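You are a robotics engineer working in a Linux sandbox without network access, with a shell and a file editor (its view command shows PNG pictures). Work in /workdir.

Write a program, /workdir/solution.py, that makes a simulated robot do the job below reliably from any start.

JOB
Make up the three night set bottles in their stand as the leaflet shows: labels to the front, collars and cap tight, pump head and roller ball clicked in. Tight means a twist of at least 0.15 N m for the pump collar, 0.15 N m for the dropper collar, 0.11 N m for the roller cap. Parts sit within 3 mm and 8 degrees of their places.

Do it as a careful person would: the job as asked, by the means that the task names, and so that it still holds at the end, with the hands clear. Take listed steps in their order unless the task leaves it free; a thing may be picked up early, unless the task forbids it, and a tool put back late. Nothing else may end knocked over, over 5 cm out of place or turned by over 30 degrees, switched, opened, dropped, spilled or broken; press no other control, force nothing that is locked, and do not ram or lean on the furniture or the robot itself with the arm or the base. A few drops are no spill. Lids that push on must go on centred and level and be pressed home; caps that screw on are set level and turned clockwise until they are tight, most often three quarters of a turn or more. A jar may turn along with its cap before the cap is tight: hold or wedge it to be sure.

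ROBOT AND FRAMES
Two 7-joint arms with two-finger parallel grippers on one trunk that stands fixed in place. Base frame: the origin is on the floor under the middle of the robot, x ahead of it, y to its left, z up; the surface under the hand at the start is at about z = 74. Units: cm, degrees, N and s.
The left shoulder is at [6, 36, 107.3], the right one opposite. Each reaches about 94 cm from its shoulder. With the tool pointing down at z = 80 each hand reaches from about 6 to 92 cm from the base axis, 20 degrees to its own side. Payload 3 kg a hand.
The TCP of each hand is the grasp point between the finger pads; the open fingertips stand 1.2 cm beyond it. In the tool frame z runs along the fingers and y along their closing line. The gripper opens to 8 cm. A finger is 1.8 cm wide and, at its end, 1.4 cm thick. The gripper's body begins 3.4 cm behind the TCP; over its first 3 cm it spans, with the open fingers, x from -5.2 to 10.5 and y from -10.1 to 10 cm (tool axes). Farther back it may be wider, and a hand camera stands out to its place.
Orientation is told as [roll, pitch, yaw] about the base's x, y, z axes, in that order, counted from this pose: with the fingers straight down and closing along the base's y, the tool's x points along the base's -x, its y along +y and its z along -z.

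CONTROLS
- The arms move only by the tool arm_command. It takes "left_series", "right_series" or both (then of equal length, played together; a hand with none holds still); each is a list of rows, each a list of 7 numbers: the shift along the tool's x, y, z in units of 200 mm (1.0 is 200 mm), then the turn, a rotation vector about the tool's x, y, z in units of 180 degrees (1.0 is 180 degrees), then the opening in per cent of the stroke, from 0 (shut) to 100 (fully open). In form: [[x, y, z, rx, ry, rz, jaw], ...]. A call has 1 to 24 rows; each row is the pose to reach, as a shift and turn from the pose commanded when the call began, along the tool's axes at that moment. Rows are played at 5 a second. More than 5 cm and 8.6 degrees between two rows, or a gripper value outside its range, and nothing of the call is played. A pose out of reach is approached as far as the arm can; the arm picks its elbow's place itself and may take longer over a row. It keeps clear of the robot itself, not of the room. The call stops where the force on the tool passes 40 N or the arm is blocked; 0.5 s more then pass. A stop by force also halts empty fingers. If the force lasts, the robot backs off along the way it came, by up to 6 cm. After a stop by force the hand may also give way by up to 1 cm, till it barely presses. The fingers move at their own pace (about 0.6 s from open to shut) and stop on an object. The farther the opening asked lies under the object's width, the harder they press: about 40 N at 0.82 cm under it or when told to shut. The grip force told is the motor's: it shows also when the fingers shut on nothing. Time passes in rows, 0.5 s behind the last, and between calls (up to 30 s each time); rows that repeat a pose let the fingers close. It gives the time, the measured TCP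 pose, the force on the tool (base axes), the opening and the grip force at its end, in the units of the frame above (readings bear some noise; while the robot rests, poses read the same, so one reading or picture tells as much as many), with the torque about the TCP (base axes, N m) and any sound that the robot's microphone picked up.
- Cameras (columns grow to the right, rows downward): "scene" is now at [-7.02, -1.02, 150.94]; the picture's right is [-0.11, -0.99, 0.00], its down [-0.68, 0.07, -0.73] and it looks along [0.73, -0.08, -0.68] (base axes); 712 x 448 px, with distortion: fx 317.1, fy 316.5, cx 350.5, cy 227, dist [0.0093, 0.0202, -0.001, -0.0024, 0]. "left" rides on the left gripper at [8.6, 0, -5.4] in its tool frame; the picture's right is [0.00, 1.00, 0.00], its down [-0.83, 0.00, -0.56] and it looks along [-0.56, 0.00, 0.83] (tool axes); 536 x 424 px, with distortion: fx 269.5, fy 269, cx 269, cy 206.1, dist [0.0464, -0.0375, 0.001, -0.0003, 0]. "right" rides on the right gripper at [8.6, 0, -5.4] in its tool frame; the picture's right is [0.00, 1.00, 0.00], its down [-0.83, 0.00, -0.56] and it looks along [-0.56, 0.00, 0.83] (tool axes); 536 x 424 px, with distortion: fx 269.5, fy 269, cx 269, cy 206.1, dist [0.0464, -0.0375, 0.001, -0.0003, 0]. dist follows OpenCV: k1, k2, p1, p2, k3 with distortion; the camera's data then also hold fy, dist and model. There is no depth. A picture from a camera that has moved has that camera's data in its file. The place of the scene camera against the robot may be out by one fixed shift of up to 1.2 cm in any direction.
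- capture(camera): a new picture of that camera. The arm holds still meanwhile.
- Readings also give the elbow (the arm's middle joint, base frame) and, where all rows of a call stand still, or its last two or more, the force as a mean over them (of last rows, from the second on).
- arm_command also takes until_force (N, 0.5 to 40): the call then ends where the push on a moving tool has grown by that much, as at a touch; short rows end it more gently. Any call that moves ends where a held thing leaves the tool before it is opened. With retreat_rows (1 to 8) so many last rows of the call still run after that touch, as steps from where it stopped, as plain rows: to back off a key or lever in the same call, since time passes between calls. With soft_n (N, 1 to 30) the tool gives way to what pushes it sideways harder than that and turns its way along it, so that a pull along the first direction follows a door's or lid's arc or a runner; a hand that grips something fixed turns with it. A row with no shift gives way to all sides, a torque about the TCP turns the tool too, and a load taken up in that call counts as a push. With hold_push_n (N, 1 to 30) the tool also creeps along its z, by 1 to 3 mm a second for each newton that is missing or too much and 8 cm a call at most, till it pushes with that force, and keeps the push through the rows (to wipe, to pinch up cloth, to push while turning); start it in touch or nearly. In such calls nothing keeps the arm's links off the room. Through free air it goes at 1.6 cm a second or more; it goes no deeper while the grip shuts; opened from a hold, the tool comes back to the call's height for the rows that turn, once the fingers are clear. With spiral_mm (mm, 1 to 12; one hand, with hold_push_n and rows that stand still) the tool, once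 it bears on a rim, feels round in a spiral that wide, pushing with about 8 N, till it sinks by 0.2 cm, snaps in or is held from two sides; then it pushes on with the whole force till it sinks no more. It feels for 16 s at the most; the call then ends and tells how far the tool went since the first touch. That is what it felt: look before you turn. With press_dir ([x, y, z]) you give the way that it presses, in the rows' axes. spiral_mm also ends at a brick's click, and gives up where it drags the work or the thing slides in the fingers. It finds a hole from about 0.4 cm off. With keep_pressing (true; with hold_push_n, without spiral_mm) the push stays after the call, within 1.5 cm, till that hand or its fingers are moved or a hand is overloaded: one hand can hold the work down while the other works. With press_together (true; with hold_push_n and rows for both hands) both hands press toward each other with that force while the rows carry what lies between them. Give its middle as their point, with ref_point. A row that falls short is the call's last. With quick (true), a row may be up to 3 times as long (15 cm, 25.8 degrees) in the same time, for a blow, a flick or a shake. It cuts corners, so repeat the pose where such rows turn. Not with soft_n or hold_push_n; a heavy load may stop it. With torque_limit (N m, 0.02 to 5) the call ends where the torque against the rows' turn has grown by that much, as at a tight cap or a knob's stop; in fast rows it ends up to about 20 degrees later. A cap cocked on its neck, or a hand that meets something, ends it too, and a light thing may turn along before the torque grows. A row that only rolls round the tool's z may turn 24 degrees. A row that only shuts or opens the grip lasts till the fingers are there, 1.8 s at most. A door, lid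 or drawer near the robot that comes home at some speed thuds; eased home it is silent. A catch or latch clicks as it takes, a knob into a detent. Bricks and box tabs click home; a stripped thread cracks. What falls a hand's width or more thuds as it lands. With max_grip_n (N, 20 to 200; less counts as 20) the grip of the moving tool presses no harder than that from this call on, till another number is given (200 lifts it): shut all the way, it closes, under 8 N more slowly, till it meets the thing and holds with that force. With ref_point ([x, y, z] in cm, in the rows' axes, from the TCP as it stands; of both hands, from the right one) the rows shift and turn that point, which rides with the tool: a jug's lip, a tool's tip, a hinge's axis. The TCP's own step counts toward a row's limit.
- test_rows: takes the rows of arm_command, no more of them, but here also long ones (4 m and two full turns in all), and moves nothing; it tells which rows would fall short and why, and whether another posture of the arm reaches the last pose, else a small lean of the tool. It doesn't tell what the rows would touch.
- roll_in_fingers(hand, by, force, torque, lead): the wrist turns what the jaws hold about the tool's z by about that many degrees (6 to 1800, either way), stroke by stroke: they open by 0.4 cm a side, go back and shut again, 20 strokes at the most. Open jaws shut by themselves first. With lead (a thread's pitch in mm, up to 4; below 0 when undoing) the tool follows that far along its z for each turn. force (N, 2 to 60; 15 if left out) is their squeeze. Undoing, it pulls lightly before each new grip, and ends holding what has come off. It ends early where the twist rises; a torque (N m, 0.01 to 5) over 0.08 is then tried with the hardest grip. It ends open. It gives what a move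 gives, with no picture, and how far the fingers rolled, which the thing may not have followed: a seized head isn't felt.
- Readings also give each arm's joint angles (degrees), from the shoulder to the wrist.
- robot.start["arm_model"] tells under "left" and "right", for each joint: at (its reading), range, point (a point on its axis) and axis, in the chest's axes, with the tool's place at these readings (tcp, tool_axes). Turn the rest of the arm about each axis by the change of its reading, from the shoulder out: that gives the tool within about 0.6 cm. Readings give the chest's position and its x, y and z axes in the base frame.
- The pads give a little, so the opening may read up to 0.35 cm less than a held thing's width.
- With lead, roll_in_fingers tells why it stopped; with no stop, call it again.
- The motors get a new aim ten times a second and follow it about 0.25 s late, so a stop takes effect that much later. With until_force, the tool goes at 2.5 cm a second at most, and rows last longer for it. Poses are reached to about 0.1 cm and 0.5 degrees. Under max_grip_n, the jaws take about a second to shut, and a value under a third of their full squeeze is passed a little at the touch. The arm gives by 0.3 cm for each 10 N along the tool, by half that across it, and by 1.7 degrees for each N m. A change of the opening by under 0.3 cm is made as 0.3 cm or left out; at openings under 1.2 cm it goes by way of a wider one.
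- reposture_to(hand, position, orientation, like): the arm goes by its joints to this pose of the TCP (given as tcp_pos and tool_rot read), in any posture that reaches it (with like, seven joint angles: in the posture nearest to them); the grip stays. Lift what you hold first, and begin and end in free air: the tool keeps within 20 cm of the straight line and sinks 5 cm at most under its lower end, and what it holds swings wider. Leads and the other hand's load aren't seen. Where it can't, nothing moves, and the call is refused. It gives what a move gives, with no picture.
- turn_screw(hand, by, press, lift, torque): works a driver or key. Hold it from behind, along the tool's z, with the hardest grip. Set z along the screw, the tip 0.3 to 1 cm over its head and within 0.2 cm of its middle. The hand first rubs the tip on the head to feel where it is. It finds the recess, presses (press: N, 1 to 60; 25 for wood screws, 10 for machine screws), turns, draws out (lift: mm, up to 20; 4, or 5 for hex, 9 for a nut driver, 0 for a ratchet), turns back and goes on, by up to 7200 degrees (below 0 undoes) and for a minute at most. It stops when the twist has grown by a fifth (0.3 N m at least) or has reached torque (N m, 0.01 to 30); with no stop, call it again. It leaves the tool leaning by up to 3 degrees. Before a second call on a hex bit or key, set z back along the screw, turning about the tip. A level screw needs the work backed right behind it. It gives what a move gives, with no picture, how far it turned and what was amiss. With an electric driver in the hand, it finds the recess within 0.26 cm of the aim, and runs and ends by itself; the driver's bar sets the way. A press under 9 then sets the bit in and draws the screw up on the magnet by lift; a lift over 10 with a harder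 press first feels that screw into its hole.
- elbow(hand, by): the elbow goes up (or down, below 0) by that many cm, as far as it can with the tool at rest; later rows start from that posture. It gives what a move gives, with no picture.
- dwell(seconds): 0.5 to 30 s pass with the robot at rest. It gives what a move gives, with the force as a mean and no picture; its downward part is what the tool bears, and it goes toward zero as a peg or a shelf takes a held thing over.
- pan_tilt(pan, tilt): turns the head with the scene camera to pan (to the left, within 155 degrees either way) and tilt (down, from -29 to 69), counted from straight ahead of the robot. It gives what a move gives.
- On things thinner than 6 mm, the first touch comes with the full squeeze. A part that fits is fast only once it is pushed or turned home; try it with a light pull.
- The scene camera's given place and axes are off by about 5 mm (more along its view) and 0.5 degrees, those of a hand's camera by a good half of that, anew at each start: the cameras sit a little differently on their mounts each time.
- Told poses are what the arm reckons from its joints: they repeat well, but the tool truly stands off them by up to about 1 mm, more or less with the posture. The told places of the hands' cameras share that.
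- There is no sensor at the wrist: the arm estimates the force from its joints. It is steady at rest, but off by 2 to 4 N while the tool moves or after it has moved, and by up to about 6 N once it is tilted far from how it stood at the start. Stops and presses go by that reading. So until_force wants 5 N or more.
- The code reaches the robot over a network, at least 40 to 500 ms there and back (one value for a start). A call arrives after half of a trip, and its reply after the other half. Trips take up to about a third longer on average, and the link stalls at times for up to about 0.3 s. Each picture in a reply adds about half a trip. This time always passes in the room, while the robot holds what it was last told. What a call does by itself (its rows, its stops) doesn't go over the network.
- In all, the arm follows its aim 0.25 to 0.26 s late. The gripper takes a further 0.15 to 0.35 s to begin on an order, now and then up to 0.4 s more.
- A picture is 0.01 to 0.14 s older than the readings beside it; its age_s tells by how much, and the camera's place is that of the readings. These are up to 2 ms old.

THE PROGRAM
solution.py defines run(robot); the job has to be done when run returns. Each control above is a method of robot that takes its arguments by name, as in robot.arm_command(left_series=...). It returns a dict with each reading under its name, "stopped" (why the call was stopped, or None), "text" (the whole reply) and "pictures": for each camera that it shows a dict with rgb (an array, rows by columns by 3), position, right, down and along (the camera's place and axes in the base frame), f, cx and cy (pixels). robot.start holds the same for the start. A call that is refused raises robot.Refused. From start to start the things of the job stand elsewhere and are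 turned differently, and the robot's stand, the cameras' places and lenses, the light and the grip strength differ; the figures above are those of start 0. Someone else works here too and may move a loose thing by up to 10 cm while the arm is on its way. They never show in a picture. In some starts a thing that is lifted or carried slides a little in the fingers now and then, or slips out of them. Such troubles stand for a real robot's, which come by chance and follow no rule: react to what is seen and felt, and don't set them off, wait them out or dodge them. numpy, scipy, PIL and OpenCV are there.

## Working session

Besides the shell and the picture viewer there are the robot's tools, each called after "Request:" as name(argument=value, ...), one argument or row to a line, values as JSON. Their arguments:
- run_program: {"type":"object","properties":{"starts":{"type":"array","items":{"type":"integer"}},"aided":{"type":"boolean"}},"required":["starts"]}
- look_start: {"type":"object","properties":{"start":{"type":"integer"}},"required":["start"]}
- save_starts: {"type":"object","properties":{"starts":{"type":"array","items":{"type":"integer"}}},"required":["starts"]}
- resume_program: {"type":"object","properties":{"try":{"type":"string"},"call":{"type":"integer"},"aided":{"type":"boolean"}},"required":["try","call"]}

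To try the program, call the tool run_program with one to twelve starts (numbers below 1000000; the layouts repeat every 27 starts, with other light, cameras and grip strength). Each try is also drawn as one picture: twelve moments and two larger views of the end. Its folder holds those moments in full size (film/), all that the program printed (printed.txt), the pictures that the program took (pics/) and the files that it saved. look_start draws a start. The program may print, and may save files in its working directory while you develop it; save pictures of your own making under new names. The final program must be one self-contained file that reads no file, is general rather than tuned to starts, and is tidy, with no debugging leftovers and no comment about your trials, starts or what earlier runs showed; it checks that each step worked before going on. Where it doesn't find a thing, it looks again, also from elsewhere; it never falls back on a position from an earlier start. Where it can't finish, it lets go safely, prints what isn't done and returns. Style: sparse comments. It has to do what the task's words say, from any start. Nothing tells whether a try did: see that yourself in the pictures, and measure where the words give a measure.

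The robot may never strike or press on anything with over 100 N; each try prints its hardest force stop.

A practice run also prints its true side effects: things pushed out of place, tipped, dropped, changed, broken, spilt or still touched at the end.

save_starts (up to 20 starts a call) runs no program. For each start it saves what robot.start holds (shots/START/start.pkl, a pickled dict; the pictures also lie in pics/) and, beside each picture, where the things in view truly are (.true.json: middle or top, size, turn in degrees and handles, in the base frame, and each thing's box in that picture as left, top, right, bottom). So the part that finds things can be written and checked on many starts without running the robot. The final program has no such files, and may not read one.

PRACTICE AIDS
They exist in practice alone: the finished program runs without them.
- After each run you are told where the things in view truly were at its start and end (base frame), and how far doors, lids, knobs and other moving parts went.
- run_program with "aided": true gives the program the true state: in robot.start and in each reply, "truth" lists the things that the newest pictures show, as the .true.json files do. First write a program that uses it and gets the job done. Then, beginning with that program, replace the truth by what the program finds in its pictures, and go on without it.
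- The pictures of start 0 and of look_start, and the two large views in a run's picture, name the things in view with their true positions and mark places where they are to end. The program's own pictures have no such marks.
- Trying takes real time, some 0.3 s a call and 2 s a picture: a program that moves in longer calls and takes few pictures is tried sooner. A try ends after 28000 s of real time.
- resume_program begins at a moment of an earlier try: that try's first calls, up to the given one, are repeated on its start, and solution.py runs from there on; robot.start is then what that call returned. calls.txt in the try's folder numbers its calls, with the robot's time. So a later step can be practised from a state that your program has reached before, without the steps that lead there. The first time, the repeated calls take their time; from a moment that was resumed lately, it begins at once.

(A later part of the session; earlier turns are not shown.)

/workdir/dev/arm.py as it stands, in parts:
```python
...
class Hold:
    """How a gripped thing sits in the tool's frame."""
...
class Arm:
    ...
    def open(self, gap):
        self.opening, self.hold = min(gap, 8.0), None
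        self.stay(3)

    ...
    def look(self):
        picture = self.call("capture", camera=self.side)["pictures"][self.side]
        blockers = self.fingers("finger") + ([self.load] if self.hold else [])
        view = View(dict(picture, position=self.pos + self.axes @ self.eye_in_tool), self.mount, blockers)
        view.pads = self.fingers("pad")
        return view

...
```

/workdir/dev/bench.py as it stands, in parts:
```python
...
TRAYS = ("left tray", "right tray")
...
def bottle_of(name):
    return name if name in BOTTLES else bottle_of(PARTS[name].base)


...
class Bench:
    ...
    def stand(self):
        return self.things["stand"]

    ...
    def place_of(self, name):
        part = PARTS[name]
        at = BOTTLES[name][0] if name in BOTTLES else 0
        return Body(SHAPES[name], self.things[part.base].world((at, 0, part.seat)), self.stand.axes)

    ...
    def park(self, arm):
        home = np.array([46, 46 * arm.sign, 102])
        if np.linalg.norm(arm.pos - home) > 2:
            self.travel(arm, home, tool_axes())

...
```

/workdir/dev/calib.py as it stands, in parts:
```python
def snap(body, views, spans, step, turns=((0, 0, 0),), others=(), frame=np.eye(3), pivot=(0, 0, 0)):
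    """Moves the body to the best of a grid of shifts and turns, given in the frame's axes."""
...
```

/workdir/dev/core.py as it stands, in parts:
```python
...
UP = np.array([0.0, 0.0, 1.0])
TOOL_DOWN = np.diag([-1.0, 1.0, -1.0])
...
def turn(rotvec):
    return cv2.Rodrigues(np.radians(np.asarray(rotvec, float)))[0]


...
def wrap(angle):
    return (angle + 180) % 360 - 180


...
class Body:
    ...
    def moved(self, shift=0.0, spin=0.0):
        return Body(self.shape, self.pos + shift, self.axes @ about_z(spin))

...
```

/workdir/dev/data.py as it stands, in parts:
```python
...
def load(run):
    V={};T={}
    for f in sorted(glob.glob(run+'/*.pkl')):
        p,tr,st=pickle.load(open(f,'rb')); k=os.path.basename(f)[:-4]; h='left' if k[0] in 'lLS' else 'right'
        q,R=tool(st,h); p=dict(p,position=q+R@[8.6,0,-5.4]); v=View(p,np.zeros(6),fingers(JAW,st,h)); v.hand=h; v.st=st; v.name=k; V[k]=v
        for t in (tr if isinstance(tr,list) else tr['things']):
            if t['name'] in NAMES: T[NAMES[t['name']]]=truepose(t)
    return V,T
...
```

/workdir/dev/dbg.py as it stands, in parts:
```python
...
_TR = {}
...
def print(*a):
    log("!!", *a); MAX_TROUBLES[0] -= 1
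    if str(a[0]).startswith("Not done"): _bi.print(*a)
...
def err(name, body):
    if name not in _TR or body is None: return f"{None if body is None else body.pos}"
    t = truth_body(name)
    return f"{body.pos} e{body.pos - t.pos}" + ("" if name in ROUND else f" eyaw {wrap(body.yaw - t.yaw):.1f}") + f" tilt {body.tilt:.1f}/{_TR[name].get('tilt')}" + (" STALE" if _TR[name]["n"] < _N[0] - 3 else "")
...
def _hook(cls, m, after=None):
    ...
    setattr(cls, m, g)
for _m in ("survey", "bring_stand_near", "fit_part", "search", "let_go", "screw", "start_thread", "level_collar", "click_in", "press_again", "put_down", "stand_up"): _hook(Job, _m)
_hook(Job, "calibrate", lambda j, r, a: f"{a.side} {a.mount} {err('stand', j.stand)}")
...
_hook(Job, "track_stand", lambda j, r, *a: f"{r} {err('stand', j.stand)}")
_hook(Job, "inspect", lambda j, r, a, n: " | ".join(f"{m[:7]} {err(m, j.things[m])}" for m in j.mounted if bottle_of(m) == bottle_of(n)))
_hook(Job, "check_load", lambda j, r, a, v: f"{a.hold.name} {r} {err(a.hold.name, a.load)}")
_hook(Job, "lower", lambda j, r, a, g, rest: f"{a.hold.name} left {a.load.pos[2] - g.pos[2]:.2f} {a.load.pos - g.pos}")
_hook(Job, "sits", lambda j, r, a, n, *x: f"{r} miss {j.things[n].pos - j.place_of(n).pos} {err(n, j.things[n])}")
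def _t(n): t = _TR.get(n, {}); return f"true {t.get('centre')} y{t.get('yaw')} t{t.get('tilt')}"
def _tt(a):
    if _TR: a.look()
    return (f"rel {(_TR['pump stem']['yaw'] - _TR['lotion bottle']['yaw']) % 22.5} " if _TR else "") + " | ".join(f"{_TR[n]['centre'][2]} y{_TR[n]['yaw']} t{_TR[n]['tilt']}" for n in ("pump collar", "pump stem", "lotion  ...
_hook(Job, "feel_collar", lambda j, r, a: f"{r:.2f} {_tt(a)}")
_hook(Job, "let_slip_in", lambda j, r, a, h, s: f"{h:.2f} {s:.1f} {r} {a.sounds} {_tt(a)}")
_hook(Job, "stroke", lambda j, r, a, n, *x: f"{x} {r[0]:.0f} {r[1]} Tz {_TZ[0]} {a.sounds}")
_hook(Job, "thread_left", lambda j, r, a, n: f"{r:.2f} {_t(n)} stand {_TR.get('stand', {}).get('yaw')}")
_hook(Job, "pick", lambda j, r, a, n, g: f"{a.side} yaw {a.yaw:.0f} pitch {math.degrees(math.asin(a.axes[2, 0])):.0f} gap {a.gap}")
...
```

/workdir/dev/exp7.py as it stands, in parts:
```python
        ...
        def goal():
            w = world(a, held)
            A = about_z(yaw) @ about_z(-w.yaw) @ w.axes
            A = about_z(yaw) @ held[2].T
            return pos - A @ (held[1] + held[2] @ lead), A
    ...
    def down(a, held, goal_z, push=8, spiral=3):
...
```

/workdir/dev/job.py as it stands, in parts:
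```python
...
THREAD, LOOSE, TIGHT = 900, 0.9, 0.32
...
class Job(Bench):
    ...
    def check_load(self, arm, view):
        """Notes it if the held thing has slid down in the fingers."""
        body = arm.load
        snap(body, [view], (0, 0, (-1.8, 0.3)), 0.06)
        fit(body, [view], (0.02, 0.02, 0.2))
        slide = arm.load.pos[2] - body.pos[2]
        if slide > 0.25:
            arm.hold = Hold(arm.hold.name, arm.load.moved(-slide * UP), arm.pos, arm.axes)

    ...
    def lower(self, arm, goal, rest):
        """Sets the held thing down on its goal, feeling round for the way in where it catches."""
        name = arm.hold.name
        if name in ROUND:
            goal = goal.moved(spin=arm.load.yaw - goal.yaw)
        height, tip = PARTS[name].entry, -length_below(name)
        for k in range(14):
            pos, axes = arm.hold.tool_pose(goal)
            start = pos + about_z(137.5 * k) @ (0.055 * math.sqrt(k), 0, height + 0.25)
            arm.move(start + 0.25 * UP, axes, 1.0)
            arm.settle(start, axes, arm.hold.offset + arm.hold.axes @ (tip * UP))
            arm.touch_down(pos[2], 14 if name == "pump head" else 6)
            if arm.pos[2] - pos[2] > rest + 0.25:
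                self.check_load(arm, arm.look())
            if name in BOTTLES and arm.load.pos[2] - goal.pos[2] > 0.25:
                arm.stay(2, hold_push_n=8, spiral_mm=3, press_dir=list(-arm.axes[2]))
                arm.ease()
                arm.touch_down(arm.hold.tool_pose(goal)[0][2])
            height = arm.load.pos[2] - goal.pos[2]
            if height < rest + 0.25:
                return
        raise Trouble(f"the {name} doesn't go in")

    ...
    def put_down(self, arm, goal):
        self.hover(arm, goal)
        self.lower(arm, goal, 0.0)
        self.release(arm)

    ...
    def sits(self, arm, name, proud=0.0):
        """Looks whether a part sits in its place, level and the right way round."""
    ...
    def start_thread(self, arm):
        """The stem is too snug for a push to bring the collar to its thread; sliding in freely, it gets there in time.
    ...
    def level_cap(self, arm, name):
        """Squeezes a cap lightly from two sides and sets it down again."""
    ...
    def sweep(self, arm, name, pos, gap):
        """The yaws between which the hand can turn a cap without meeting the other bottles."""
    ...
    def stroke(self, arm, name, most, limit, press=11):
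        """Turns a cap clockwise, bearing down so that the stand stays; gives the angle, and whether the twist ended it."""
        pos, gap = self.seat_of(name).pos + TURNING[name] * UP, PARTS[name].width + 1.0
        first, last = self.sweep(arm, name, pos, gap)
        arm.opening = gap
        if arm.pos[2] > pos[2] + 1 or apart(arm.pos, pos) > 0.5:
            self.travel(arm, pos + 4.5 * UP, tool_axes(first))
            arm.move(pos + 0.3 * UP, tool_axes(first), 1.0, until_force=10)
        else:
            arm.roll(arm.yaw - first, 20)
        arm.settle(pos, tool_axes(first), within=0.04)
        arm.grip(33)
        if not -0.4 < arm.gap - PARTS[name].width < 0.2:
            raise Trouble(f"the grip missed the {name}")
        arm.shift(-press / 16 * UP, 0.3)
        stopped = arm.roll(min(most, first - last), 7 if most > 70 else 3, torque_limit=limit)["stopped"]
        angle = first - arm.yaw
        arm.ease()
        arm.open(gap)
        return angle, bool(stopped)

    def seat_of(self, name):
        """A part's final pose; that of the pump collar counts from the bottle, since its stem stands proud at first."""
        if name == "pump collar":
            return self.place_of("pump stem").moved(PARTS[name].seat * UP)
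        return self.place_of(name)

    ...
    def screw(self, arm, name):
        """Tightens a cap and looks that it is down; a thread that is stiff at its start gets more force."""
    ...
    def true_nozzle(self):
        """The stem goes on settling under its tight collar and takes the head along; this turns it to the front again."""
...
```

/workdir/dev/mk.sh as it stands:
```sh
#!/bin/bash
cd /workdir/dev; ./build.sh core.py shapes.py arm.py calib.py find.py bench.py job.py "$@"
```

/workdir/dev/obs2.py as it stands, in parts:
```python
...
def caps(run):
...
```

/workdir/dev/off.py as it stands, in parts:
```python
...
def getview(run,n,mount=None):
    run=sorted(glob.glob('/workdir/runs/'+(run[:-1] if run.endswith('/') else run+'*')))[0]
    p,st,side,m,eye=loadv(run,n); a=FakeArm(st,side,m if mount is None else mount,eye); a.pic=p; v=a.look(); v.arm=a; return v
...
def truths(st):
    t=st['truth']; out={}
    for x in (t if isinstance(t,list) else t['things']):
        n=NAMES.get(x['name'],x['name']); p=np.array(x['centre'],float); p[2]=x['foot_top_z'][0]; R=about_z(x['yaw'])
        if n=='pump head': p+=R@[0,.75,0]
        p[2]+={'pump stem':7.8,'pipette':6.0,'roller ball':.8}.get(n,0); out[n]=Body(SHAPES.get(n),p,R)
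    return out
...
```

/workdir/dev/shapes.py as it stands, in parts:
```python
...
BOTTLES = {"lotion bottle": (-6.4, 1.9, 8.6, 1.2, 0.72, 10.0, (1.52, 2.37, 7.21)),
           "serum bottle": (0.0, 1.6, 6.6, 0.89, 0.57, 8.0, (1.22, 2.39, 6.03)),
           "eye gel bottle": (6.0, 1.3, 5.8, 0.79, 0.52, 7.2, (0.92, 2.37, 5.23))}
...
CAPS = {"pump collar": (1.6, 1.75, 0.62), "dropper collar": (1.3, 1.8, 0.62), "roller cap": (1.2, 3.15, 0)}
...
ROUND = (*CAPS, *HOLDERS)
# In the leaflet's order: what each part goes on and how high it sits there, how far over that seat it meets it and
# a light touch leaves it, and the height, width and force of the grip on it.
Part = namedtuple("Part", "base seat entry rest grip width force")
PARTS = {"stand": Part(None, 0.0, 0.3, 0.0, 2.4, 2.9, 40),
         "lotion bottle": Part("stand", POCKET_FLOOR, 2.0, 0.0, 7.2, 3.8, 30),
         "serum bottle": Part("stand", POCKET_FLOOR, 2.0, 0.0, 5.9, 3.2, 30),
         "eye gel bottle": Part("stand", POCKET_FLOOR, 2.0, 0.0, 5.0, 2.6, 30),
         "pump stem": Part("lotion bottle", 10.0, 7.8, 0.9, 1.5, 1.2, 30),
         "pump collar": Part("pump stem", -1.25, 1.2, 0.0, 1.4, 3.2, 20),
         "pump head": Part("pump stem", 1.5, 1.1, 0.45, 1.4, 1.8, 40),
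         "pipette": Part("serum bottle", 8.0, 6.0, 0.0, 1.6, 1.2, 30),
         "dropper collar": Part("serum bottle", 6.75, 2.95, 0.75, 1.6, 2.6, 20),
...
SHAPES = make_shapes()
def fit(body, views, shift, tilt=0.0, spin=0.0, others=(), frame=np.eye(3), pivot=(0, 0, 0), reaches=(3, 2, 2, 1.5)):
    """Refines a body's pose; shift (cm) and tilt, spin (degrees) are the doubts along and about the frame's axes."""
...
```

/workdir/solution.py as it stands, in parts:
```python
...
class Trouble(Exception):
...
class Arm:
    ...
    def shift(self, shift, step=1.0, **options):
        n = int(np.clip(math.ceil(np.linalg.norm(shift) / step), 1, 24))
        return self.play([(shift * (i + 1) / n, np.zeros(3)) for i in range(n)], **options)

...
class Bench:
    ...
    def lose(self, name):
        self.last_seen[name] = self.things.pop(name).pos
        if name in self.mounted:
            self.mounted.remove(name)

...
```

```bash
cd /workdir/dev; python3 - <<'E'
s=open('job.py').read()
a='''        """A part's final pose; that of the pump collar counts from the bottle, since its stem stands proud at first."""
        if name == "pump collar":
'''
b='''        """A part's final pose, counted from its bottle: the pump stem stands proud till its collar draws it down."""
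        if PARTS[name].base == "pump stem":
'''
assert a in s; open('job.py','w').write(s.replace(a,b))
E
cat > t32.py <<'E'
FILES=['core.py','shapes.py','arm.py','calib.py','find.py','bench.py','job.py']
exec(open('off.py').read())
import re
from multiprocessing import Pool
cv2.setNumThreads(1)
def jobat(v):
    st=v.arm.readings['state']; j=Job.__new__(Job)
    j.things={k:Body(SHAPES[k.split()[-1] if k in TRAYS else k],*p) for k,p in st['things'].items()}; j.mounted=list(st['mounted']); v.arm.level=st['level']
    if st['hold']: h=Hold.__new__(Hold); h.name,h.offset,h.axes=st['hold']; v.arm.hold=h
    return j
def one(f):
    run=f.split('/')[-2]; out=[]; caps=[]; seen=set()
    for l in open(f,errors='ignore'):
        m=re.match(r"\[(\d+)\] +(.*)",l)
        if not m: continue
        n,t=int(m[1]),m[2]
        if t.startswith('capture'): caps.append(n)
        if t.startswith('-- check_load') and caps[-1]==n:
            v=getview(run+'/',n); j=jobat(v); a=v.arm; v=a.look(); z=a.load.pos[2]; name=a.hold.name
            j.check_load(a,v); T=truths(a.readings).get(name)
            if T and (abs(z-a.load.pos[2])>.01 or abs(T.pos[2]-z)>.22): out.append(f"LOAD {run[4:]} {n} {name} slide {z-a.load.pos[2]:.2f} true {z-T.pos[2]:.2f}")
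            out.append('n')
        m=re.match(r"-- inspect (\w+ (?:gel bottle|bottle|stem|collar|head|ball|cap)|pipette)",t)
        if m:
            name=m[1]; vs=[getview(run+'/',k) for k in caps[-2:]]; j=jobat(vs[1]); a=vs[1].arm
            if name not in j.mounted or a.hold or sum(x==name for x,_ in seen)>1: continue
            seen.add((name,n)); it=iter(vs*3); j.see=lambda *x: next(it); j.find_stand=lambda a:None
            shares=[]; f0=globals()['fit']
            def spy(*x,**k): r=f0(*x,**k); shares.append(r); return r
            globals()['fit']=spy
            try: ok=j.sits(a,name,LOOSE*(name in (*CAPS,'pump stem')))
            except Trouble as e: ok=str(e)
            globals()['fit']=f0
            T=truths(a.readings); b=j.things[name]; bo=bottle_of(name)
            if name in T: out.append(f"SITS {name:15s} {run[4:]} {n} {ok} sh {np.round(shares,2)} gap {b.pos[2]-j.seat_of(name).pos[2]:.2f} e{(b.pos-T[name].pos).round(2)} t{b.tilt:.1f} "+(f"eyaw {wrap(b.yaw-T[name].yaw):.1f}" if name not in ROUND else f"bottle e{(j.things[bo].pos-T[bo].pos)[:2].round(2)}"))
    return out
R=sum(Pool(2).map(one,sorted(glob.glob('/workdir/runs/088_start*/log.txt')+glob.glob('/workdir/runs/080_start*/log.txt'))),[])
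print(R.count('n'),'loads'); R=sorted(r for r in R if r!='n'); open('/tmp/t32.txt','w').write('\n'.join(R))
E
time python3 t32.py; grep LOAD /tmp/t32.txt; grep SITS /tmp/t32.txt | grep -v True; grep -c True /tmp/t32.txt; grep -E "SITS (pump head|roller|dropper|pump coll|pump stem)" /tmp/t32.txt | grep True | cut -c6-140
```

```text
221 loads
LOAD start54 170 pump stem slide 0.31 true 0.41
LOAD start56 1836 roller ball slide 0.00 true 0.34
LOAD start56 1840 roller ball slide 0.00 true 0.34
LOAD start56 1846 roller ball slide 0.00 true 0.30
LOAD start56 1851 roller ball slide 0.00 true 0.28
LOAD start56 1855 roller ball slide 0.00 true 0.31
LOAD start57 799 roller ball slide 0.00 true 0.40
LOAD start57 803 roller ball slide 0.00 true 0.39
LOAD start57 807 roller ball slide 0.00 true 0.38
LOAD start57 812 roller ball slide 0.00 true 0.43
LOAD start57 818 roller ball slide 0.00 true 0.40
LOAD start57 823 roller ball slide 0.00 true 0.41
LOAD start57 828 roller ball slide 0.00 true 0.42
LOAD start57 832 roller ball slide 0.00 true 0.37
LOAD start57 839 roller ball slide 0.00 true 0.33
LOAD start57 843 roller ball slide 0.00 true 0.37
LOAD start57 847 roller ball slide 0.00 true 0.34
LOAD start57 853 roller ball slide 0.00 true 0.32
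LOAD start57 857 roller ball slide 0.00 true 0.37
LOAD start57 865 roller ball slide 0.00 true 0.31
LOAD start57 870 roller ball slide 0.00 true 0.45
LOAD start57 874 roller ball slide 0.00 true 0.46
LOAD start57 903 roller ball slide 0.00 true -0.24
LOAD start63 75 lotion bottle slide 0.00 true 0.26
LOAD start64 1301 roller ball slide 0.00 true 0.38
LOAD start64 1307 roller ball slide 0.00 true 0.36
LOAD start64 1311 roller ball slide 0.00 true 0.36
LOAD start64 1315 roller ball slide 0.00 true 0.39
LOAD start64 1319 roller ball slide 0.00 true 0.37
LOAD start64 1323 roller ball slide 0.00 true 0.34
LOAD start64 1327 roller ball slide 0.00 true 0.36
LOAD start64 1331 roller ball slide 0.00 true 0.36
LOAD start64 1336 roller ball slide 0.00 true 0.28
LOAD start64 1343 roller ball slide 0.00 true 0.36
LOAD start64 1348 roller ball slide 0.00 true 0.28
LOAD start64 1355 roller ball slide 0.00 true 0.36
LOAD start64 1359 roller ball slide 0.00 true 0.37
LOAD start64 1365 roller ball slide 0.00 true 0.29
LOAD start64 1370 roller ball slide 0.00 true 0.30
LOAD start64 1375 roller ball slide 0.00 true 0.33
LOAD start64 1385 roller ball slide 0.00 true 0.33
LOAD start65 162 eye gel bottle slide 0.00 true 0.42
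LOAD start65 169 eye gel bottle slide 0.00 true 0.30
SITS pump collar     start16 211 False sh [0.68 0.72 0.46] gap 2.36 e[ 0.13 -0.01  1.52] t0.8 bottle e[0.09 0.02]
SITS pump collar     start24 243 False sh [0.6  0.62 0.22] gap 1.79 e[-0.15  0.02  0.9 ] t0.5 bottle e[-0.05 -0.06]
SITS pump collar     start55 214 False sh [0.73 0.74 0.3 ] gap 0.16 e[-0.19  0.08 -0.66] t0.5 bottle e[ 0.08 -0.07]
SITS pump collar     start56 1287 False sh [0.6  0.57 0.18] gap -0.30 e[-0.2  -0.28 -0.95] t0.1 bottle e[-0.03 -0.08]
SITS pump collar     start56 212 False sh [0.57 0.53 0.23] gap -0.29 e[-0.23  0.05 -1.14] t0.1 bottle e[-0.04 -0.02]
SITS pump collar     start57 245 False sh [0.46 0.53 0.4 ] gap 2.32 e[0.02 0.06 1.44] t1.6 bottle e[-0.03 -0.01]
SITS pump collar     start57 499 False sh [0.6  0.54 0.43] gap 2.03 e[ 0.04 -0.04  1.34] t1.0 bottle e[0.01 0.02]
SITS pump collar     start59 216 False sh [0.61 0.61 0.45] gap 2.23 e[ 0.03 -0.14  1.48] t0.8 bottle e[-0.09 -0.04]
SITS pump collar     start60 207 False sh [0.65 0.65 0.37] gap 2.24 e[0.01 0.02 1.23] t0.9 bottle e[-0.09  0.02]
SITS pump collar     start60 361 False sh [0.66 0.69 0.4 ] gap 1.99 e[ 0.1  -0.04  1.28] t1.0 bottle e[-0.04  0.01]
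SITS pump collar     start61 231 False sh [0.7  0.69 0.35] gap 2.26 e[0.09 0.02 1.27] t1.4 bottle e[0.03 0.02]
SITS pump collar     start62 214 False sh [0.67 0.73 0.26] gap -0.28 e[-0.22  0.16 -1.22] t0.2 bottle e[-0.07 -0.07]
SITS pump collar     start62 386 False sh [0.65 0.73 0.28] gap 2.25 e[-0.17 -0.13  1.51] t0.2 bottle e[-0.04 -0.03]
SITS pump collar     start64 1007 False sh [0.63 0.72 0.3 ] gap 2.32 e[-0.23 -0.08  1.59] t1.2 bottle e[-0.17 -0.02]
SITS pump collar     start64 212 False sh [0.62 0.76 0.25] gap -0.28 e[-0.27  0.16 -1.21] t0.2 bottle e[-0.1  0.1]
SITS pump collar     start65 255 False sh [0.71 0.73 0.5 ] gap 2.39 e[0.1  0.01 0.85] t1.3 bottle e[-0.05  0.05]
SITS pump collar     start65 267 False sh [0.68 0.73 0.19] gap -0.30 e[-1.55 -0.45 -8.85] t0.1 bottle e[-0.04  0.03]
SITS pump collar     start9 215 False sh [0.66 0.74 0.43] gap 2.22 e[-0.02 -0.05  1.34] t1.4 bottle e[-0.08  0.03]
SITS pump head       start56 1374 False sh [0.61 0.51 0.15] gap 0.03 e[0.08 0.11 0.03] t0.8 eyaw 1.0
SITS pump head       start57 599 False sh [0.6  0.57 0.18] gap 0.04 e[0.1  0.12 0.  ] t0.9 eyaw 4.5
SITS pump head       start58 968 False sh [0.71 0.77 0.24] gap 0.15 e[0.03 0.2  0.02] t0.6 eyaw 7.4
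SITS pump head       start60 470 False sh [0.72 0.65 0.23] gap 0.18 e[0.04 0.27 0.12] t0.2 eyaw 3.8
SITS pump head       start62 484 False sh [0.72 0.77 0.19] gap 0.29 e[0.09 0.14 0.2 ] t0.6 eyaw 8.5
SITS pump head       start64 1116 False sh [0.71 0.72 0.21] gap 0.32 e[-0.18  0.23  0.25] t0.4 eyaw -1.0
SITS pump head       start9 517 False sh [0.71 0.64 0.24] gap 0.03 e[ 0.08  0.11 -0.  ] t1.8 eyaw 11.8
95
dropper collar  start56 1441 True sh [0.56 0.64 0.77] gap 0.86 e[-0.08 -0.04  0.08] t1.1 bottle e[-0.08 -0.05]
dropper collar  start56 1508 True sh [0.51 0.56 0.74] gap 0.29 e[-0.02  0.02  0.11] t0.9 bottle e[-0.    0.02]
dropper collar  start57 659 True sh [0.56 0.74 0.83] gap 0.86 e[0.05 0.1  0.14] t0.0 bottle e[0.07 0.09]
dropper collar  start58 1026 True sh [0.64 0.56 0.81] gap 1.04 e[-0.1   0.01  0.18] t0.4 bottle e[-0.02  0.09]
dropper collar  start60 535 True sh [0.54 0.54 0.71] gap 0.90 e[ 0.02 -0.02  0.14] t0.6 bottle e[-0.03  0.  ]
dropper collar  start62 549 True sh [0.6  0.63 0.63] gap 0.91 e[-0.05 -0.05  0.14] t0.3 bottle e[-0.02 -0.06]
dropper collar  start62 553 True sh [0.67 0.61 0.81] gap 0.91 e[-0.05 -0.09  0.14] t0.2 bottle e[-0.03 -0.1 ]
dropper collar  start64 1183 True sh [0.69 0.63 0.86] gap 0.91 e[-0.07  0.03  0.12] t0.2 bottle e[-0.06  0.03]
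dropper collar  start9 580 True sh [0.64 0.7  0.89] gap 0.92 e[ 0.05 -0.09  0.1 ] t0.5 bottle e[ 0.05 -0.08]
pump collar     start16 1726 True sh [0.7  0.69 0.34] gap 0.09 e[-1.33 -0.05 -6.96] t0.7 bottle e[0.11 0.04]
pump collar     start3 206 True sh [0.56 0.5  0.32] gap -0.27 e[-0.13  0.05 -1.19] t0.3 bottle e[ 0.01 -0.  ]
pump collar     start58 208 True sh [0.69 0.74 0.31] gap -0.08 e[-0.34  0.17 -1.16] t0.1 bottle e[-0.03 -0.02]
pump collar     start58 885 True sh [0.73 0.77 0.35] gap 1.22 e[ 0.   -0.02  0.44] t1.0 bottle e[-0.02  0.  ]
pump collar     start63 215 True sh [0.62 0.59 0.33] gap -0.25 e[-0.14  0.13 -1.02] t0.6 bottle e[ 0.02 -0.06]
pump collar     start9 434 True sh [0.71 0.7  0.4 ] gap -0.31 e[-0.31 -0.15 -1.  ] t0.2 bottle e[-0.07  0.01]
pump stem       start16 180 True sh [0.67 0.61 0.54] gap 1.03 e[ 0.11 -0.17  0.03] t1.3 bottle e[ 0.02 -0.11]
pump stem       start24 184 True sh [0.6  0.54 0.45] gap 1.00 e[ 0.09 -0.14  0.07] t1.1 bottle e[-0.04 -0.04]
pump stem       start3 179 True sh [0.53 0.52 0.44] gap 1.00 e[ 0.03 -0.09  0.13] t1.6 bottle e[-0.   -0.06]
pump stem       start55 186 True sh [0.73 0.72 0.63] gap 1.12 e[ 0.13 -0.15  0.26] t1.4 bottle e[0.05 0.  ]
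pump stem       start56 185 True sh [0.62 0.53 0.46] gap 1.01 e[ 0.02 -0.23  0.21] t1.9 bottle e[-0.04 -0.09]
pump stem       start57 154 True sh [0.62 0.55 0.47] gap 1.08 e[ 0.   -0.16  0.25] t2.0 bottle e[-0.02  0.01]
pump stem       start58 179 True sh [0.71 0.74 0.7 ] gap 1.01 e[ 0.03 -0.24  0.08] t2.1 bottle e[-0.08 -0.11]
pump stem       start59 187 True sh [0.63 0.54 0.53] gap 0.99 e[ 0.06 -0.19  0.19] t2.3 bottle e[-0.09 -0.05]
pump stem       start60 179 True sh [0.7  0.64 0.51] gap 1.11 e[ 0.08 -0.04  0.25] t2.2 bottle e[-0.06  0.07]
pump stem       start61 204 True sh [0.68 0.68 0.63] gap 1.08 e[ 0.11 -0.01  0.14] t1.5 bottle e[0.03 0.04]
pump stem       start62 179 True sh [0.7  0.67 0.64] gap 1.09 e[ 0.04 -0.23  0.21] t1.2 bottle e[-0.06 -0.08]
pump stem       start63 183 True sh [0.58 0.58 0.42] gap 0.97 e[ 0.12 -0.17  0.15] t0.7 bottle e[ 0.05 -0.09]
pump stem       start64 185 True sh [0.64 0.74 0.57] gap 1.01 e[-0.02 -0.01  0.04] t0.9 bottle e[-0.12 -0.05]
pump stem       start65 226 True sh [0.69 0.66 0.61] gap 1.05 e[0.08 0.   0.06] t1.6 bottle e[-0.05  0.02]
pump stem       start9 187 True sh [0.69 0.69 0.58] gap 1.03 e[ 0.14 -0.09  0.09] t1.5 bottle e[-0.06  0.03]
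roller ball     start57 915 True sh [0.51 0.69 0.69] gap 0.00 e[-0.05  0.1   0.03] t0.0 bottle e[-0.01  0.11]
roller ball     start58 1158 True sh [0.7  0.65 0.54] gap 0.00 e[-0.01 -0.11 -0.1 ] t0.0 bottle e[-0.03 -0.06]
roller ball     start60 671 True sh [0.59 0.64 0.62] gap 0.00 e[-0.01 -0.09 -0.01] t0.0 bottle e[ 0.03 -0.08]
roller ball     start64 1420 True sh [0.64 0.67 0.72] gap 0.00 e[ 0.02 -0.03 -0.04] t0.0 bottle e[ 0.02 -0.01]
roller ball     start9 839 True sh [0.63 0.59 0.65] gap 0.00 e[-0.04 -0.06 -0.08] t0.0 bottle e[-0.03 -0.05]
roller cap      start57 943 True sh [0.65 0.72 0.8 ] gap 0.85 e[0.06 0.08 0.19] t0.2 bottle e[0.09 0.08]
roller cap      start58 1186 True sh [0.49 0.66 0.78] gap 0.92 e[-0.01 -0.07  0.12] t0.3 bottle e[-0.02 -0.03]
roller cap      start60 702 True sh [0.55 0.46 0.68] gap 0.83 e[0.06 0.01 0.12] t0.5 bottle e[ 0.05 -0.03]
roller cap      start64 1450 True sh [0.59 0.71 0.79] gap 0.84 e[-0.03 -0.03  0.1 ] t0.1 bottle e[-0.06 -0.03]
roller cap      start9 872 True sh [0.67 0.66 0.85] gap 0.81 e[ 0.13 -0.    0.04] t0.4 bottle e[0.11 0.  ]
real	0m20.119s
user	0m33.065s
sys	0m1.013s
```

```bash
cd /workdir/dev; python3 - <<'E'
s=open('job.py').read()
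a='''            return self.place_of("pump stem").moved(PARTS[name].seat * UP)
'''
b='''            return Body(SHAPES[name], self.place_of("pump stem").pos + PARTS[name].seat * UP, self.stand.axes)
'''
assert a in s; open('job.py','w').write(s.replace(a,b))
s=open('t32.py').read()
s=s.replace('''            j.check_load(a,v); T=''','''            b=a.load; snap(b,[v],(0,0,(-1.8,.3)),.06); sh=fit(b,[v],(.02,.02,.2)); T=''')
s=s.replace('''if T and (abs(z-a.load.pos[2])>.01 or abs(T.pos[2]-z)>.22): out.append(f"LOAD {run[4:]} {n} {name} slide {z-a.load.pos[2]:.2f} true {z-T.pos[2]:.2f}")''','''if T: out.append(f"LOAD|{name}|{run[4:]}|{n}|{z-b.pos[2]:.2f}|{z-T.pos[2]:.2f}|{sh:.2f}")''')
open('t32.py','w').write(s)
E
python3 t32.py; grep SITS /tmp/t32.txt | grep -v True | cut -c6-140; grep -E "SITS (pump head|pump coll)" /tmp/t32.txt | grep True | cut -c6-140; python3 - <<'E'
import numpy as np,collections
np.set_printoptions(precision=2,suppress=True,linewidth=200)
D=collections.defaultdict(list)
for l in open('/tmp/t32.txt'):
    if l.startswith('LOAD'):
        w=l.strip().split('|'); D[w[1]].append([float(x) for x in w[4:]])
for k,v in D.items():
    v=np.array(v); print(k,len(v),'est-true',np.percentile(v[:,0]-v[:,1],[0,10,50,90,100]),'est',np.percentile(v[:,0],[0,50,90,100]),'share',v[:,2].min())
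B=[l for l in open('/tmp/t32.txt') if l.startswith('SITS') and 'bottle  ' in l[:25]]
print(len(B)); print(''.join(B[::5]))
E
```

```text
221 loads
pump collar     start65 255 False sh [0.71 0.73 0.37] gap 2.18 e[-0.05  0.12  0.64] t0.5 bottle e[-0.05  0.05]
pump collar     start16 1726 True sh [0.7  0.69 0.42] gap 0.25 e[-1.46 -0.46 -6.8 ] t0.8 bottle e[0.11 0.04]
pump collar     start16 211 True sh [0.68 0.72 0.76] gap 1.22 e[-0.01  0.11  0.37] t4.0 bottle e[0.09 0.02]
pump collar     start24 243 True sh [0.6  0.62 0.58] gap 1.22 e[-0.07  0.04  0.33] t1.7 bottle e[-0.05 -0.06]
pump collar     start3 206 True sh [0.56 0.5  0.68] gap 0.74 e[ 0.08 -0.04 -0.18] t1.2 bottle e[ 0.01 -0.  ]
pump collar     start55 214 True sh [0.73 0.74 0.61] gap 1.15 e[ 0.06 -0.01  0.34] t3.1 bottle e[ 0.08 -0.07]
pump collar     start56 1287 True sh [0.6  0.57 0.69] gap 0.55 e[ 0.06 -0.07 -0.1 ] t1.3 bottle e[-0.03 -0.08]
pump collar     start56 212 True sh [0.57 0.53 0.61] gap 0.76 e[ 0.11 -0.08 -0.09] t0.3 bottle e[-0.04 -0.02]
pump collar     start57 245 True sh [0.46 0.53 0.64] gap 0.97 e[ 0.04 -0.01  0.08] t0.4 bottle e[-0.03 -0.01]
pump collar     start57 499 True sh [0.6  0.54 0.7 ] gap 0.82 e[0.   0.02 0.13] t0.8 bottle e[0.01 0.02]
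pump collar     start58 208 True sh [0.69 0.74 0.82] gap 1.18 e[-0.08 -0.01  0.1 ] t0.7 bottle e[-0.03 -0.02]
pump collar     start58 885 True sh [0.73 0.77 0.81] gap 0.86 e[-0.01  0.02  0.08] t0.2 bottle e[-0.02  0.  ]
pump collar     start59 216 True sh [0.61 0.61 0.49] gap 1.04 e[-0.01 -0.17  0.29] t1.7 bottle e[-0.09 -0.04]
pump collar     start60 207 True sh [0.65 0.65 0.66] gap 1.07 e[-0.02  0.11  0.06] t0.8 bottle e[-0.09  0.02]
pump collar     start60 361 True sh [0.66 0.69 0.69] gap 0.62 e[ 0.17 -0.03 -0.09] t0.7 bottle e[-0.04  0.01]
pump collar     start61 231 True sh [0.7  0.69 0.68] gap 0.91 e[ 0.1   0.02 -0.08] t0.4 bottle e[0.03 0.02]
pump collar     start62 214 True sh [0.67 0.73 0.79] gap 1.14 e[-0.06 -0.09  0.2 ] t1.4 bottle e[-0.07 -0.07]
pump collar     start62 386 True sh [0.65 0.73 0.69] gap 0.82 e[-0.01 -0.04  0.09] t1.0 bottle e[-0.04 -0.03]
pump collar     start63 215 True sh [0.62 0.59 0.59] gap 1.01 e[0.06 0.01 0.24] t0.9 bottle e[ 0.02 -0.06]
pump collar     start64 1007 True sh [0.63 0.72 0.77] gap 0.85 e[-0.13 -0.02  0.12] t0.1 bottle e[-0.17 -0.02]
pump collar     start64 212 True sh [0.62 0.76 0.73] gap 0.90 e[ 0.01  0.01 -0.03] t0.7 bottle e[-0.1  0.1]
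pump collar     start65 267 True sh [0.68 0.73 0.31] gap 0.01 e[-1.27 -0.25 -8.53] t0.8 bottle e[-0.04  0.03]
pump collar     start9 215 True sh [0.66 0.74 0.7 ] gap 0.75 e[ 0.06 -0.05 -0.14] t0.4 bottle e[-0.08  0.03]
pump collar     start9 434 True sh [0.71 0.7  0.69] gap 0.65 e[ 0.01 -0.02 -0.04] t0.7 bottle e[-0.07  0.01]
pump head       start56 1374 True sh [0.61 0.51 0.51] gap 0.00 e[ 0.    0.01 -0.  ] t0.0 eyaw 1.0
pump head       start57 599 True sh [0.6  0.57 0.51] gap 0.00 e[ 0.01 -0.05 -0.04] t0.0 eyaw 1.5
pump head       start58 968 True sh [0.71 0.77 0.71] gap 0.00 e[-0.06  0.01 -0.13] t0.0 eyaw 0.6
pump head       start60 470 True sh [0.72 0.65 0.56] gap 0.00 e[ 0.02  0.08 -0.06] t0.0 eyaw 1.7
pump head       start62 484 True sh [0.72 0.77 0.68] gap 0.00 e[-0.02 -0.06 -0.09] t0.0 eyaw 1.1
pump head       start64 1116 True sh [0.71 0.72 0.67] gap 0.00 e[-0.12 -0.01 -0.07] t0.0 eyaw 0.8
pump head       start9 517 True sh [0.71 0.64 0.64] gap 0.00 e[-0.02  0.01 -0.04] t0.0 eyaw 0.8
dropper collar 7 est-true [-0.21 -0.18 -0.12 -0.08 -0.08] est [-0.08 -0.04  0.04  0.07] share 0.42
eye gel bottle 25 est-true [-0.28 -0.18 -0.09 -0.02  0.01] est [-0.12  0.03  0.08  0.14] share 0.42
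lotion bottle 16 est-true [-0.21 -0.15 -0.07 -0.01  0.01] est [-0.06  0.01  0.06  0.06] share 0.36
pipette 7 est-true [-0.15 -0.14 -0.13 -0.04 -0.04] est [-0.13 -0.1  -0.09 -0.09] share 0.59
pump collar 29 est-true [-0.16 -0.13 -0.09 -0.04  0.03] est [-0.15 -0.09 -0.02 -0.02] share 0.32
pump head 7 est-true [-0.2  -0.18 -0.12 -0.05 -0.04] est [-0.12 -0.06 -0.02 -0.02] share 0.31
pump stem 32 est-true [-0.3  -0.27 -0.14  0.02  0.06] est [-0.1  -0.05  0.04  0.31] share 0.26
roller ball 62 est-true [-0.45 -0.32 -0.22 -0.11  0.17] est [-0.33  0.03  0.16  0.25] share 0.21
roller cap 5 est-true [-0.15 -0.13 -0.09 -0.07 -0.07] est [-0.14 -0.13 -0.01  0.02] share 0.47
serum bottle 17 est-true [-0.22 -0.18 -0.16 -0.09 -0.06] est [-0.21 -0.11 -0.07 -0.05] share 0.5
stand 14 est-true [-0.15 -0.1  -0.02  0.02  0.04] est [-0.11 -0.06 -0.01 -0.01] share 0.33
48
SITS eye gel bottle  start16 151 True sh [0.54 0.74 0.75] gap 0.00 e[-0.01  0.02 -0.  ] t0.0 eyaw -0.2
SITS eye gel bottle  start56 151 True sh [0.65 0.58 0.57] gap 0.00 e[0.04 0.04 0.04] t0.0 eyaw 1.8
SITS eye gel bottle  start61 173 True sh [0.64 0.73 0.72] gap 0.00 e[-0.05  0.08  0.03] t0.0 eyaw 0.7
SITS eye gel bottle  start9 158 True sh [0.59 0.68 0.69] gap 0.00 e[-0.05 -0.02  0.03] t0.0 eyaw 0.7
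SITS lotion bottle   start55 85 True sh [0.83 0.75 0.78] gap 0.00 e[ 0.01  0.   -0.02] t0.0 eyaw 0.7
SITS lotion bottle   start60 88 True sh [0.82 0.59 0.65] gap 0.00 e[-0.11  0.09  0.08] t0.0 eyaw 1.0
SITS lotion bottle   start65 88 True sh [0.85 0.7  0.75] gap 0.00 e[-0.07 -0.02 -0.04] t0.0 eyaw 0.9
SITS serum bottle    start54 117 True sh [0.71 0.67 0.67] gap 0.00 e[-0.02 -0.11 -0.05] t0.0 eyaw -0.3
SITS serum bottle    start59 119 True sh [0.73 0.72 0.75] gap 0.00 e[ 0. -0.  0.] t0.0 eyaw -0.5
SITS serum bottle    start64 120 True sh [0.77 0.68 0.67] gap 0.00 e[ 0.   -0.04 -0.01] t0.0 eyaw 0.3
```

```bash
cd /workdir/dev; python3 - <<'E'
def swap(a,b):
    global s
    assert s.count(a)==1,(s.count(a),a)
    s=s.replace(a,b)
s=open('job.py').read()
swap("if slide > 0.25:","if slide > 0.18:")
swap("if name in BOTTLES and arm.load.pos[2] - goal.pos[2] > 0.25:","if name in BOTTLES and arm.load.pos[2] - goal.pos[2] > rest + 0.25:")
swap("self.lower(arm, goal, 0.0)","self.lower(arm, goal, 0.35)")
swap('''        if not -0.4 < arm.gap - PARTS[name].width < 0.2:
            raise Trouble(f"the grip missed the {name}")
        arm.shift(-press''','''        if arm.gap < PARTS[name].width - 0.4:
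            self.lose(name)
        if not -0.4 < arm.gap - PARTS[name].width < 0.2:
            raise Trouble(f"the grip missed the {name}")
        arm.shift(-press''')
open('job.py','w').write(s)
s=open('shapes.py').read()
s=s.replace("POCKET_FLOOR, 2.0, 0.0,","POCKET_FLOOR, 2.0, 0.5,")
swap("7.8, 0.9, 1.5","7.8, 1.2, 1.5"); swap("-1.25, 1.2, 0.0,","-1.25, 1.2, 0.3,"); swap("8.0, 6.0, 0.0,","8.0, 6.0, 0.3,")
swap("a light touch leaves it, and","a light touch may leave it, and")
open('shapes.py','w').write(s)
s=open('dbg.py').read()
swap('"level_collar", "click_in"','"level_cap", "true_nozzle", "click_in"')
swap('''    if _TR: a.look()
''','')
swap('''_hook(Job, "feel_collar", lambda j, r, a: f"{r:.2f} {_tt(a)}")''','''_hook(Job, "feel_collar", lambda j, r, a: f"{r:.2f}")
_hook(Job, "see_collar", lambda j, r, a: f"{r and round(r, 2)} {_tt(a)}")''')
swap('''f"{h:.2f} {s:.1f} {r} {a.sounds} {_tt(a)}")''','''f"{h:.2f} {s:.1f} {r} {a.sounds}")''')
swap('''_hook(Job, "thread_left", lambda j, r, a, n: f"{r:.2f} {_t(n)} stand {_TR.get('stand', {}).get('yaw')}")''','''_hook(Job, "turn_home", lambda j, r, a, n: f"{r} turned {j.turned:.0f}")''')
swap('''f"{x} {r[0]:.0f} {r[1]} Tz {_TZ[0]} {a.sounds}")''','''f"{x} {r[0]:.0f} {r[1]} Tz {_TZ[0]} {a.sounds} before: {_t(n)}")''')
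swap('''miss {j.things[n].pos - j.place_of(n).pos} {err(n, j.things[n])}")''','''miss {j.things[n].pos - j.seat_of(n).pos} yaw {wrap(j.things[n].yaw - j.stand.yaw):.1f} {err(n, j.things[n])} {_t(n)}")''')
swap('''" | ".join(f"{m[:7]} {err(m, j.things[m])}" for m in j.mounted if bottle_of(m) == bottle_of(n)))''','''" | ".join(f"{m[:7]} {err(m, j.things[m])}" for m in j.mounted if m == bottle_of(n)))''')
open('dbg.py','w').write(s)
E
./mk.sh dbg.py; python3 -m pyflakes ../solution.py 2>&1 | head; sed -n '/def fit_part/,/^def run/p' job.py | head -90; grep -n '": Part' shapes.py
```

```text
python3.13: No module named pyflakes
    def fit_part(self, name):
        if name not in self.things:
            self.search(name)
        arm = self.choose_arm(name, self.place_of(name))
        if name not in self.mounted:
            self.mount(arm, name)
        elif name in CLICKING and name not in self.clicked:
            self.press_again(arm, name)
        if name in CLICKING and name not in self.clicked:
            raise Trouble(f"the {name} doesn't click in")
        self.check_seat(arm, name, LOOSE * (name in (*CAPS, "pump stem")))
        if name == "pump collar" and not self.turned:
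            self.start_thread(arm)
        if name in CAPS:
            self.screw(arm, name)
        if name == "pump collar":
            self.things["pump stem"] = self.place_of("pump stem")

    def mount(self, arm, name):
        if name not in HOLDERS and self.plan_grip(arm, name, self.place_of(name))[0] < 0.2:
            spot = self.free_spot(arm, name)
            self.measure(arm, name)
            self.pick(arm, name, spot)
            self.put_down(arm, spot)
        self.inspect(arm, name)
        self.measure(arm, name)
        self.pick(arm, name, self.place_of(name))
        if not self.still_there("stand", [self.hover(arm, self.place_of(name))]):
            self.inspect(arm, name)
            self.hover(arm, self.place_of(name))
        arm.sounds = ""
        self.lower(arm, self.place_of(name), PARTS[name].rest)
        if name in CLICKING:
            self.click_in(arm, name)
        self.release(arm)
        self.mounted.append(name)
        self.turned = 0

    def click_in(self, arm, name):
        for force in (22, 30, 38, 40):
            if "snap" not in arm.sounds:
                arm.shift(-2.4 * UP, 0.1, until_force=force)
                arm.ease()
        if "snap" in arm.sounds:
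            self.clicked.add(name)

    def press_again(self, arm, name):
        """Takes a fresh, higher grip on a part that sits loose in its place, and presses it home."""
        self.check_seat(arm, name, PARTS[name].rest)
        _, pos, axes = self.plan_grip(arm, name, self.things[name])
        self.close_on(arm, name, pos + 0.1 * UP, axes)
        self.click_in(arm, name)
        self.release(arm)

    def sits(self, arm, name, proud=0.0):
        """Looks whether a part sits in its place, level and the right way round."""
        views, place = self.inspect(arm, name), self.seat_of(name)
        body = self.things[name] = place.moved()
        snap(body, views, (0.2, 0.2, (-0.3, 2.4)), 0.1, spins(0 if name in ROUND else 9, 3), self.assembly)
        share = fit(body, views, 0.1, 2, 0 if name in ROUND else 3, self.assembly)
        if name in BOTTLES:
            turn_label_right(name, body, views)
        if (share < 0.3 or apart(body.pos, place.pos) > 0.45 or body.pos[2] - place.pos[2] > proud + 0.6 or body.tilt > 8
                or name not in ROUND and abs(wrap(body.yaw - place.yaw)) > 8):
            return False
        if not proud:
            body.pos[2], body.axes = place.pos[2], about_z(body.yaw)
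        return True

    def check_seat(self, arm, name, proud):
        """Levels a cap that sits askew; any other loose part that isn't in place is to be fitted anew."""
        if self.sits(arm, name, proud):
            return
        if name in CAPS:
            self.level_cap(arm, name)
            if self.sits(arm, name, proud):
                return
        if name not in self.clicked and not (name in CAPS and self.turned):
            self.mounted.remove(name)
        raise Trouble(f"the {name} doesn't sit right")

    def over_neck(self, arm, height):
        """The tool's pose so high over the lotion bottle's mouth, closing along the stand."""
        mouth = np.r_[self.things["lotion bottle"].world((0, 0, 10))[:2], arm.level + POCKET_FLOOR + 10]
        return mouth + height * UP, tool_axes(self.stand.yaw + 90)

    def go_over_neck(self, arm):
        pos, axes = self.over_neck(arm, 4.3)
        if arm.opening > 2 or apart(arm.pos, pos) > 1:
            self.travel(arm, pos + 2 * UP, axes)
16:PARTS = {"stand": Part(None, 0.0, 0.3, 0.0, 2.4, 2.9, 40),
17:         "lotion bottle": Part("stand", POCKET_FLOOR, 2.0, 0.5, 7.2, 3.8, 30),
18:         "serum bottle": Part("stand", POCKET_FLOOR, 2.0, 0.5, 5.9, 3.2, 30),
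19:         "eye gel bottle": Part("stand", POCKET_FLOOR, 2.0, 0.5, 5.0, 2.6, 30),
20:         "pump stem": Part("lotion bottle", 10.0, 7.8, 1.2, 1.5, 1.2, 30),
21:         "pump collar": Part("pump stem", -1.25, 1.2, 0.3, 1.4, 3.2, 20),
22:         "pump head": Part("pump stem", 1.5, 1.1, 0.45, 1.4, 1.8, 40),
23:         "pipette": Part("serum bottle", 8.0, 6.0, 0.3, 1.6, 1.2, 30),
24:         "dropper collar": Part("serum bottle", 6.75, 2.95, 0.75, 1.6, 2.6, 20),
25:         "roller ball": Part("eye gel bottle", 7.2, 0.8, 0.25, 1.5, 1.5, 40),
26:         "roller cap": Part("eye gel bottle", 6.0, 1.2, 0.7, 2.0, 2.4, 20)}
```

```bash
cd /workdir/dev; cat > t33.py <<'E'
FILES=['core.py','shapes.py','arm.py','calib.py','find.py','bench.py','job.py']
exec(open('off.py').read())
start=pickle.load(open('/workdir/shots/8/start.pkl','rb'))
v=getview('088_start62/',549); st=v.arm.readings['state']; pic=v.arm.pic
class R:
    class Refused(Exception): pass
    def __init__(s): s.start=start; s.r={k:x for k,x in start.items()}; s.width=3.2; s.n=0; s.total=0
    def capture(s,camera): return dict(pictures={camera:pic})
    def arm_command(s,**k):
        side='left' if 'left_series' in k else 'right'; rows=np.array(k[side+'_series']); assert 1<=len(rows)<=24; s.n+=1
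        d=np.diff(np.vstack([np.zeros(6),rows[:,:6]]),axis=0); assert np.linalg.norm(d[:,:3],axis=1).max()*20<=5 and (np.linalg.norm(d[:,3:],axis=1).max()*180<=8.6 or not d[:,:5].any())
        A=Rotation.from_euler('xyz',s.r[side+'_tool_rot'],degrees=True).as_matrix()@TOOL_DOWN; row=rows[-1]; stop=None
        if 'torque_limit' in k:
            if s.total+row[5]*180>900: row=row.copy(); row[5]=max(903-s.total,3)/180; stop='twist'
            s.total+=row[5]*180
        if 'until_force' in k and len(rows)>8 and rows[0,2]<.006: row=rows[5]; stop='force'
        s.r[side+'_tcp_pos']=list(s.r[side+'_tcp_pos']+A@row[:3]*20); A=A@turn(row[3:6]*180)
        s.r[side+'_tool_rot']=list(Rotation.from_matrix(A@TOOL_DOWN).as_euler('xyz',degrees=True)); s.r[side+'_finger_gap']=max(row[6]*.08,s.width if row[6]==0 else 0)
        return dict(s.r,stopped=stop)
r=R(); j=Job(r); j.things={k:Body(SHAPES[k.split()[-1] if k in TRAYS else k],*p) for k,p in st['things'].items()}; j.mounted=list(st['mounted'])
for a in j.arms: a.level=st['level']
L,Rt=j.arms
print('sweep as in 62',j.sweep(Rt,'dropper collar',j.seat_of('dropper collar').pos+2.5*UP,3.6))
j.things['serum bottle']=j.place_of('serum bottle'); j.things['pump head']=j.seat_of('pump head')
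print('sweep nominal',j.sweep(Rt,'dropper collar',j.seat_of('dropper collar').pos+2.5*UP,3.6))
j.still_there=lambda *a:True; j.track_stand=lambda *a:True
def sits(a,n,p=0): j.things[n]=j.seat_of(n).moved(spin=-5*(n=='pump head' and r.n<mark+5)); return True
j.sits=sits; s0=j.stroke
def stroke(a,n,*x): r.width=PARTS[n].width; o=s0(a,n,*x); r.width=1.1; print('  stroke',n,x,np.round(o[0]),o[1]); return o
j.stroke=stroke
r.total=0; j.turned=0; r.width=2.6; j.level_cap(Rt,'dropper collar'); j.screw(Rt,'dropper collar'); j.park(Rt)
r.width=3.2; j.level_cap(L,'pump collar')
sc=j.see_collar; hs=iter([1,1,None,.8,1,.8]); j.see_collar=lambda a:(sc(a),next(hs))[1]
fc=j.feel_collar; fs=iter([1,1,1,.85,.7]); j.feel_collar=lambda a:(fc(a),next(fs))[1]
ls=j.let_slip_in; j.let_slip_in=lambda *a:(ls(*a),False)[1]
r.total=-90; j.start_thread(L); j.screw(L,'pump collar')
mark=r.n; r.width=1.8; j.true_nozzle(); print('ok',r.n)
E
python3 t33.py
```

```text
sweep as in 62 (np.float64(147.82278926983912), np.float64(42.82278926983912))
sweep nominal (np.float64(142.8734032663546), np.float64(47.873403266354586))
  stroke dropper collar (150, 0.32) 95.0 False
  stroke dropper collar (150, 0.32) 95.0 False
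  stroke dropper collar (150, 0.32) 95.0 False
  stroke dropper collar (150, 0.32) 95.0 False
  stroke dropper collar (150, 0.32) 95.0 False
  stroke dropper collar (150, 0.32) 95.0 False
  stroke dropper collar (150, 0.32) 95.0 False
  stroke dropper collar (150, 0.32) 95.0 False
  stroke dropper collar (np.float64(100.0), 0.32) 95.0 False
  stroke dropper collar (70, 0.32) 48.0 True
  stroke dropper collar (70, 0.32) 3.0 True
  stroke pump collar (90, 0.5) 90.0 False
  stroke pump collar (120, 0.8) 120.0 False
  stroke pump collar (150, 0.32) 150.0 False
  stroke pump collar (150, 0.32) 150.0 False
  stroke pump collar (150, 0.32) 150.0 False
  stroke pump collar (150, 0.32) 150.0 False
  stroke pump collar (np.float64(140.0), 0.32) 140.0 False
  stroke pump collar (70, 0.32) 43.0 True
  stroke pump collar (70, 0.32) 3.0 True
ok 228
```

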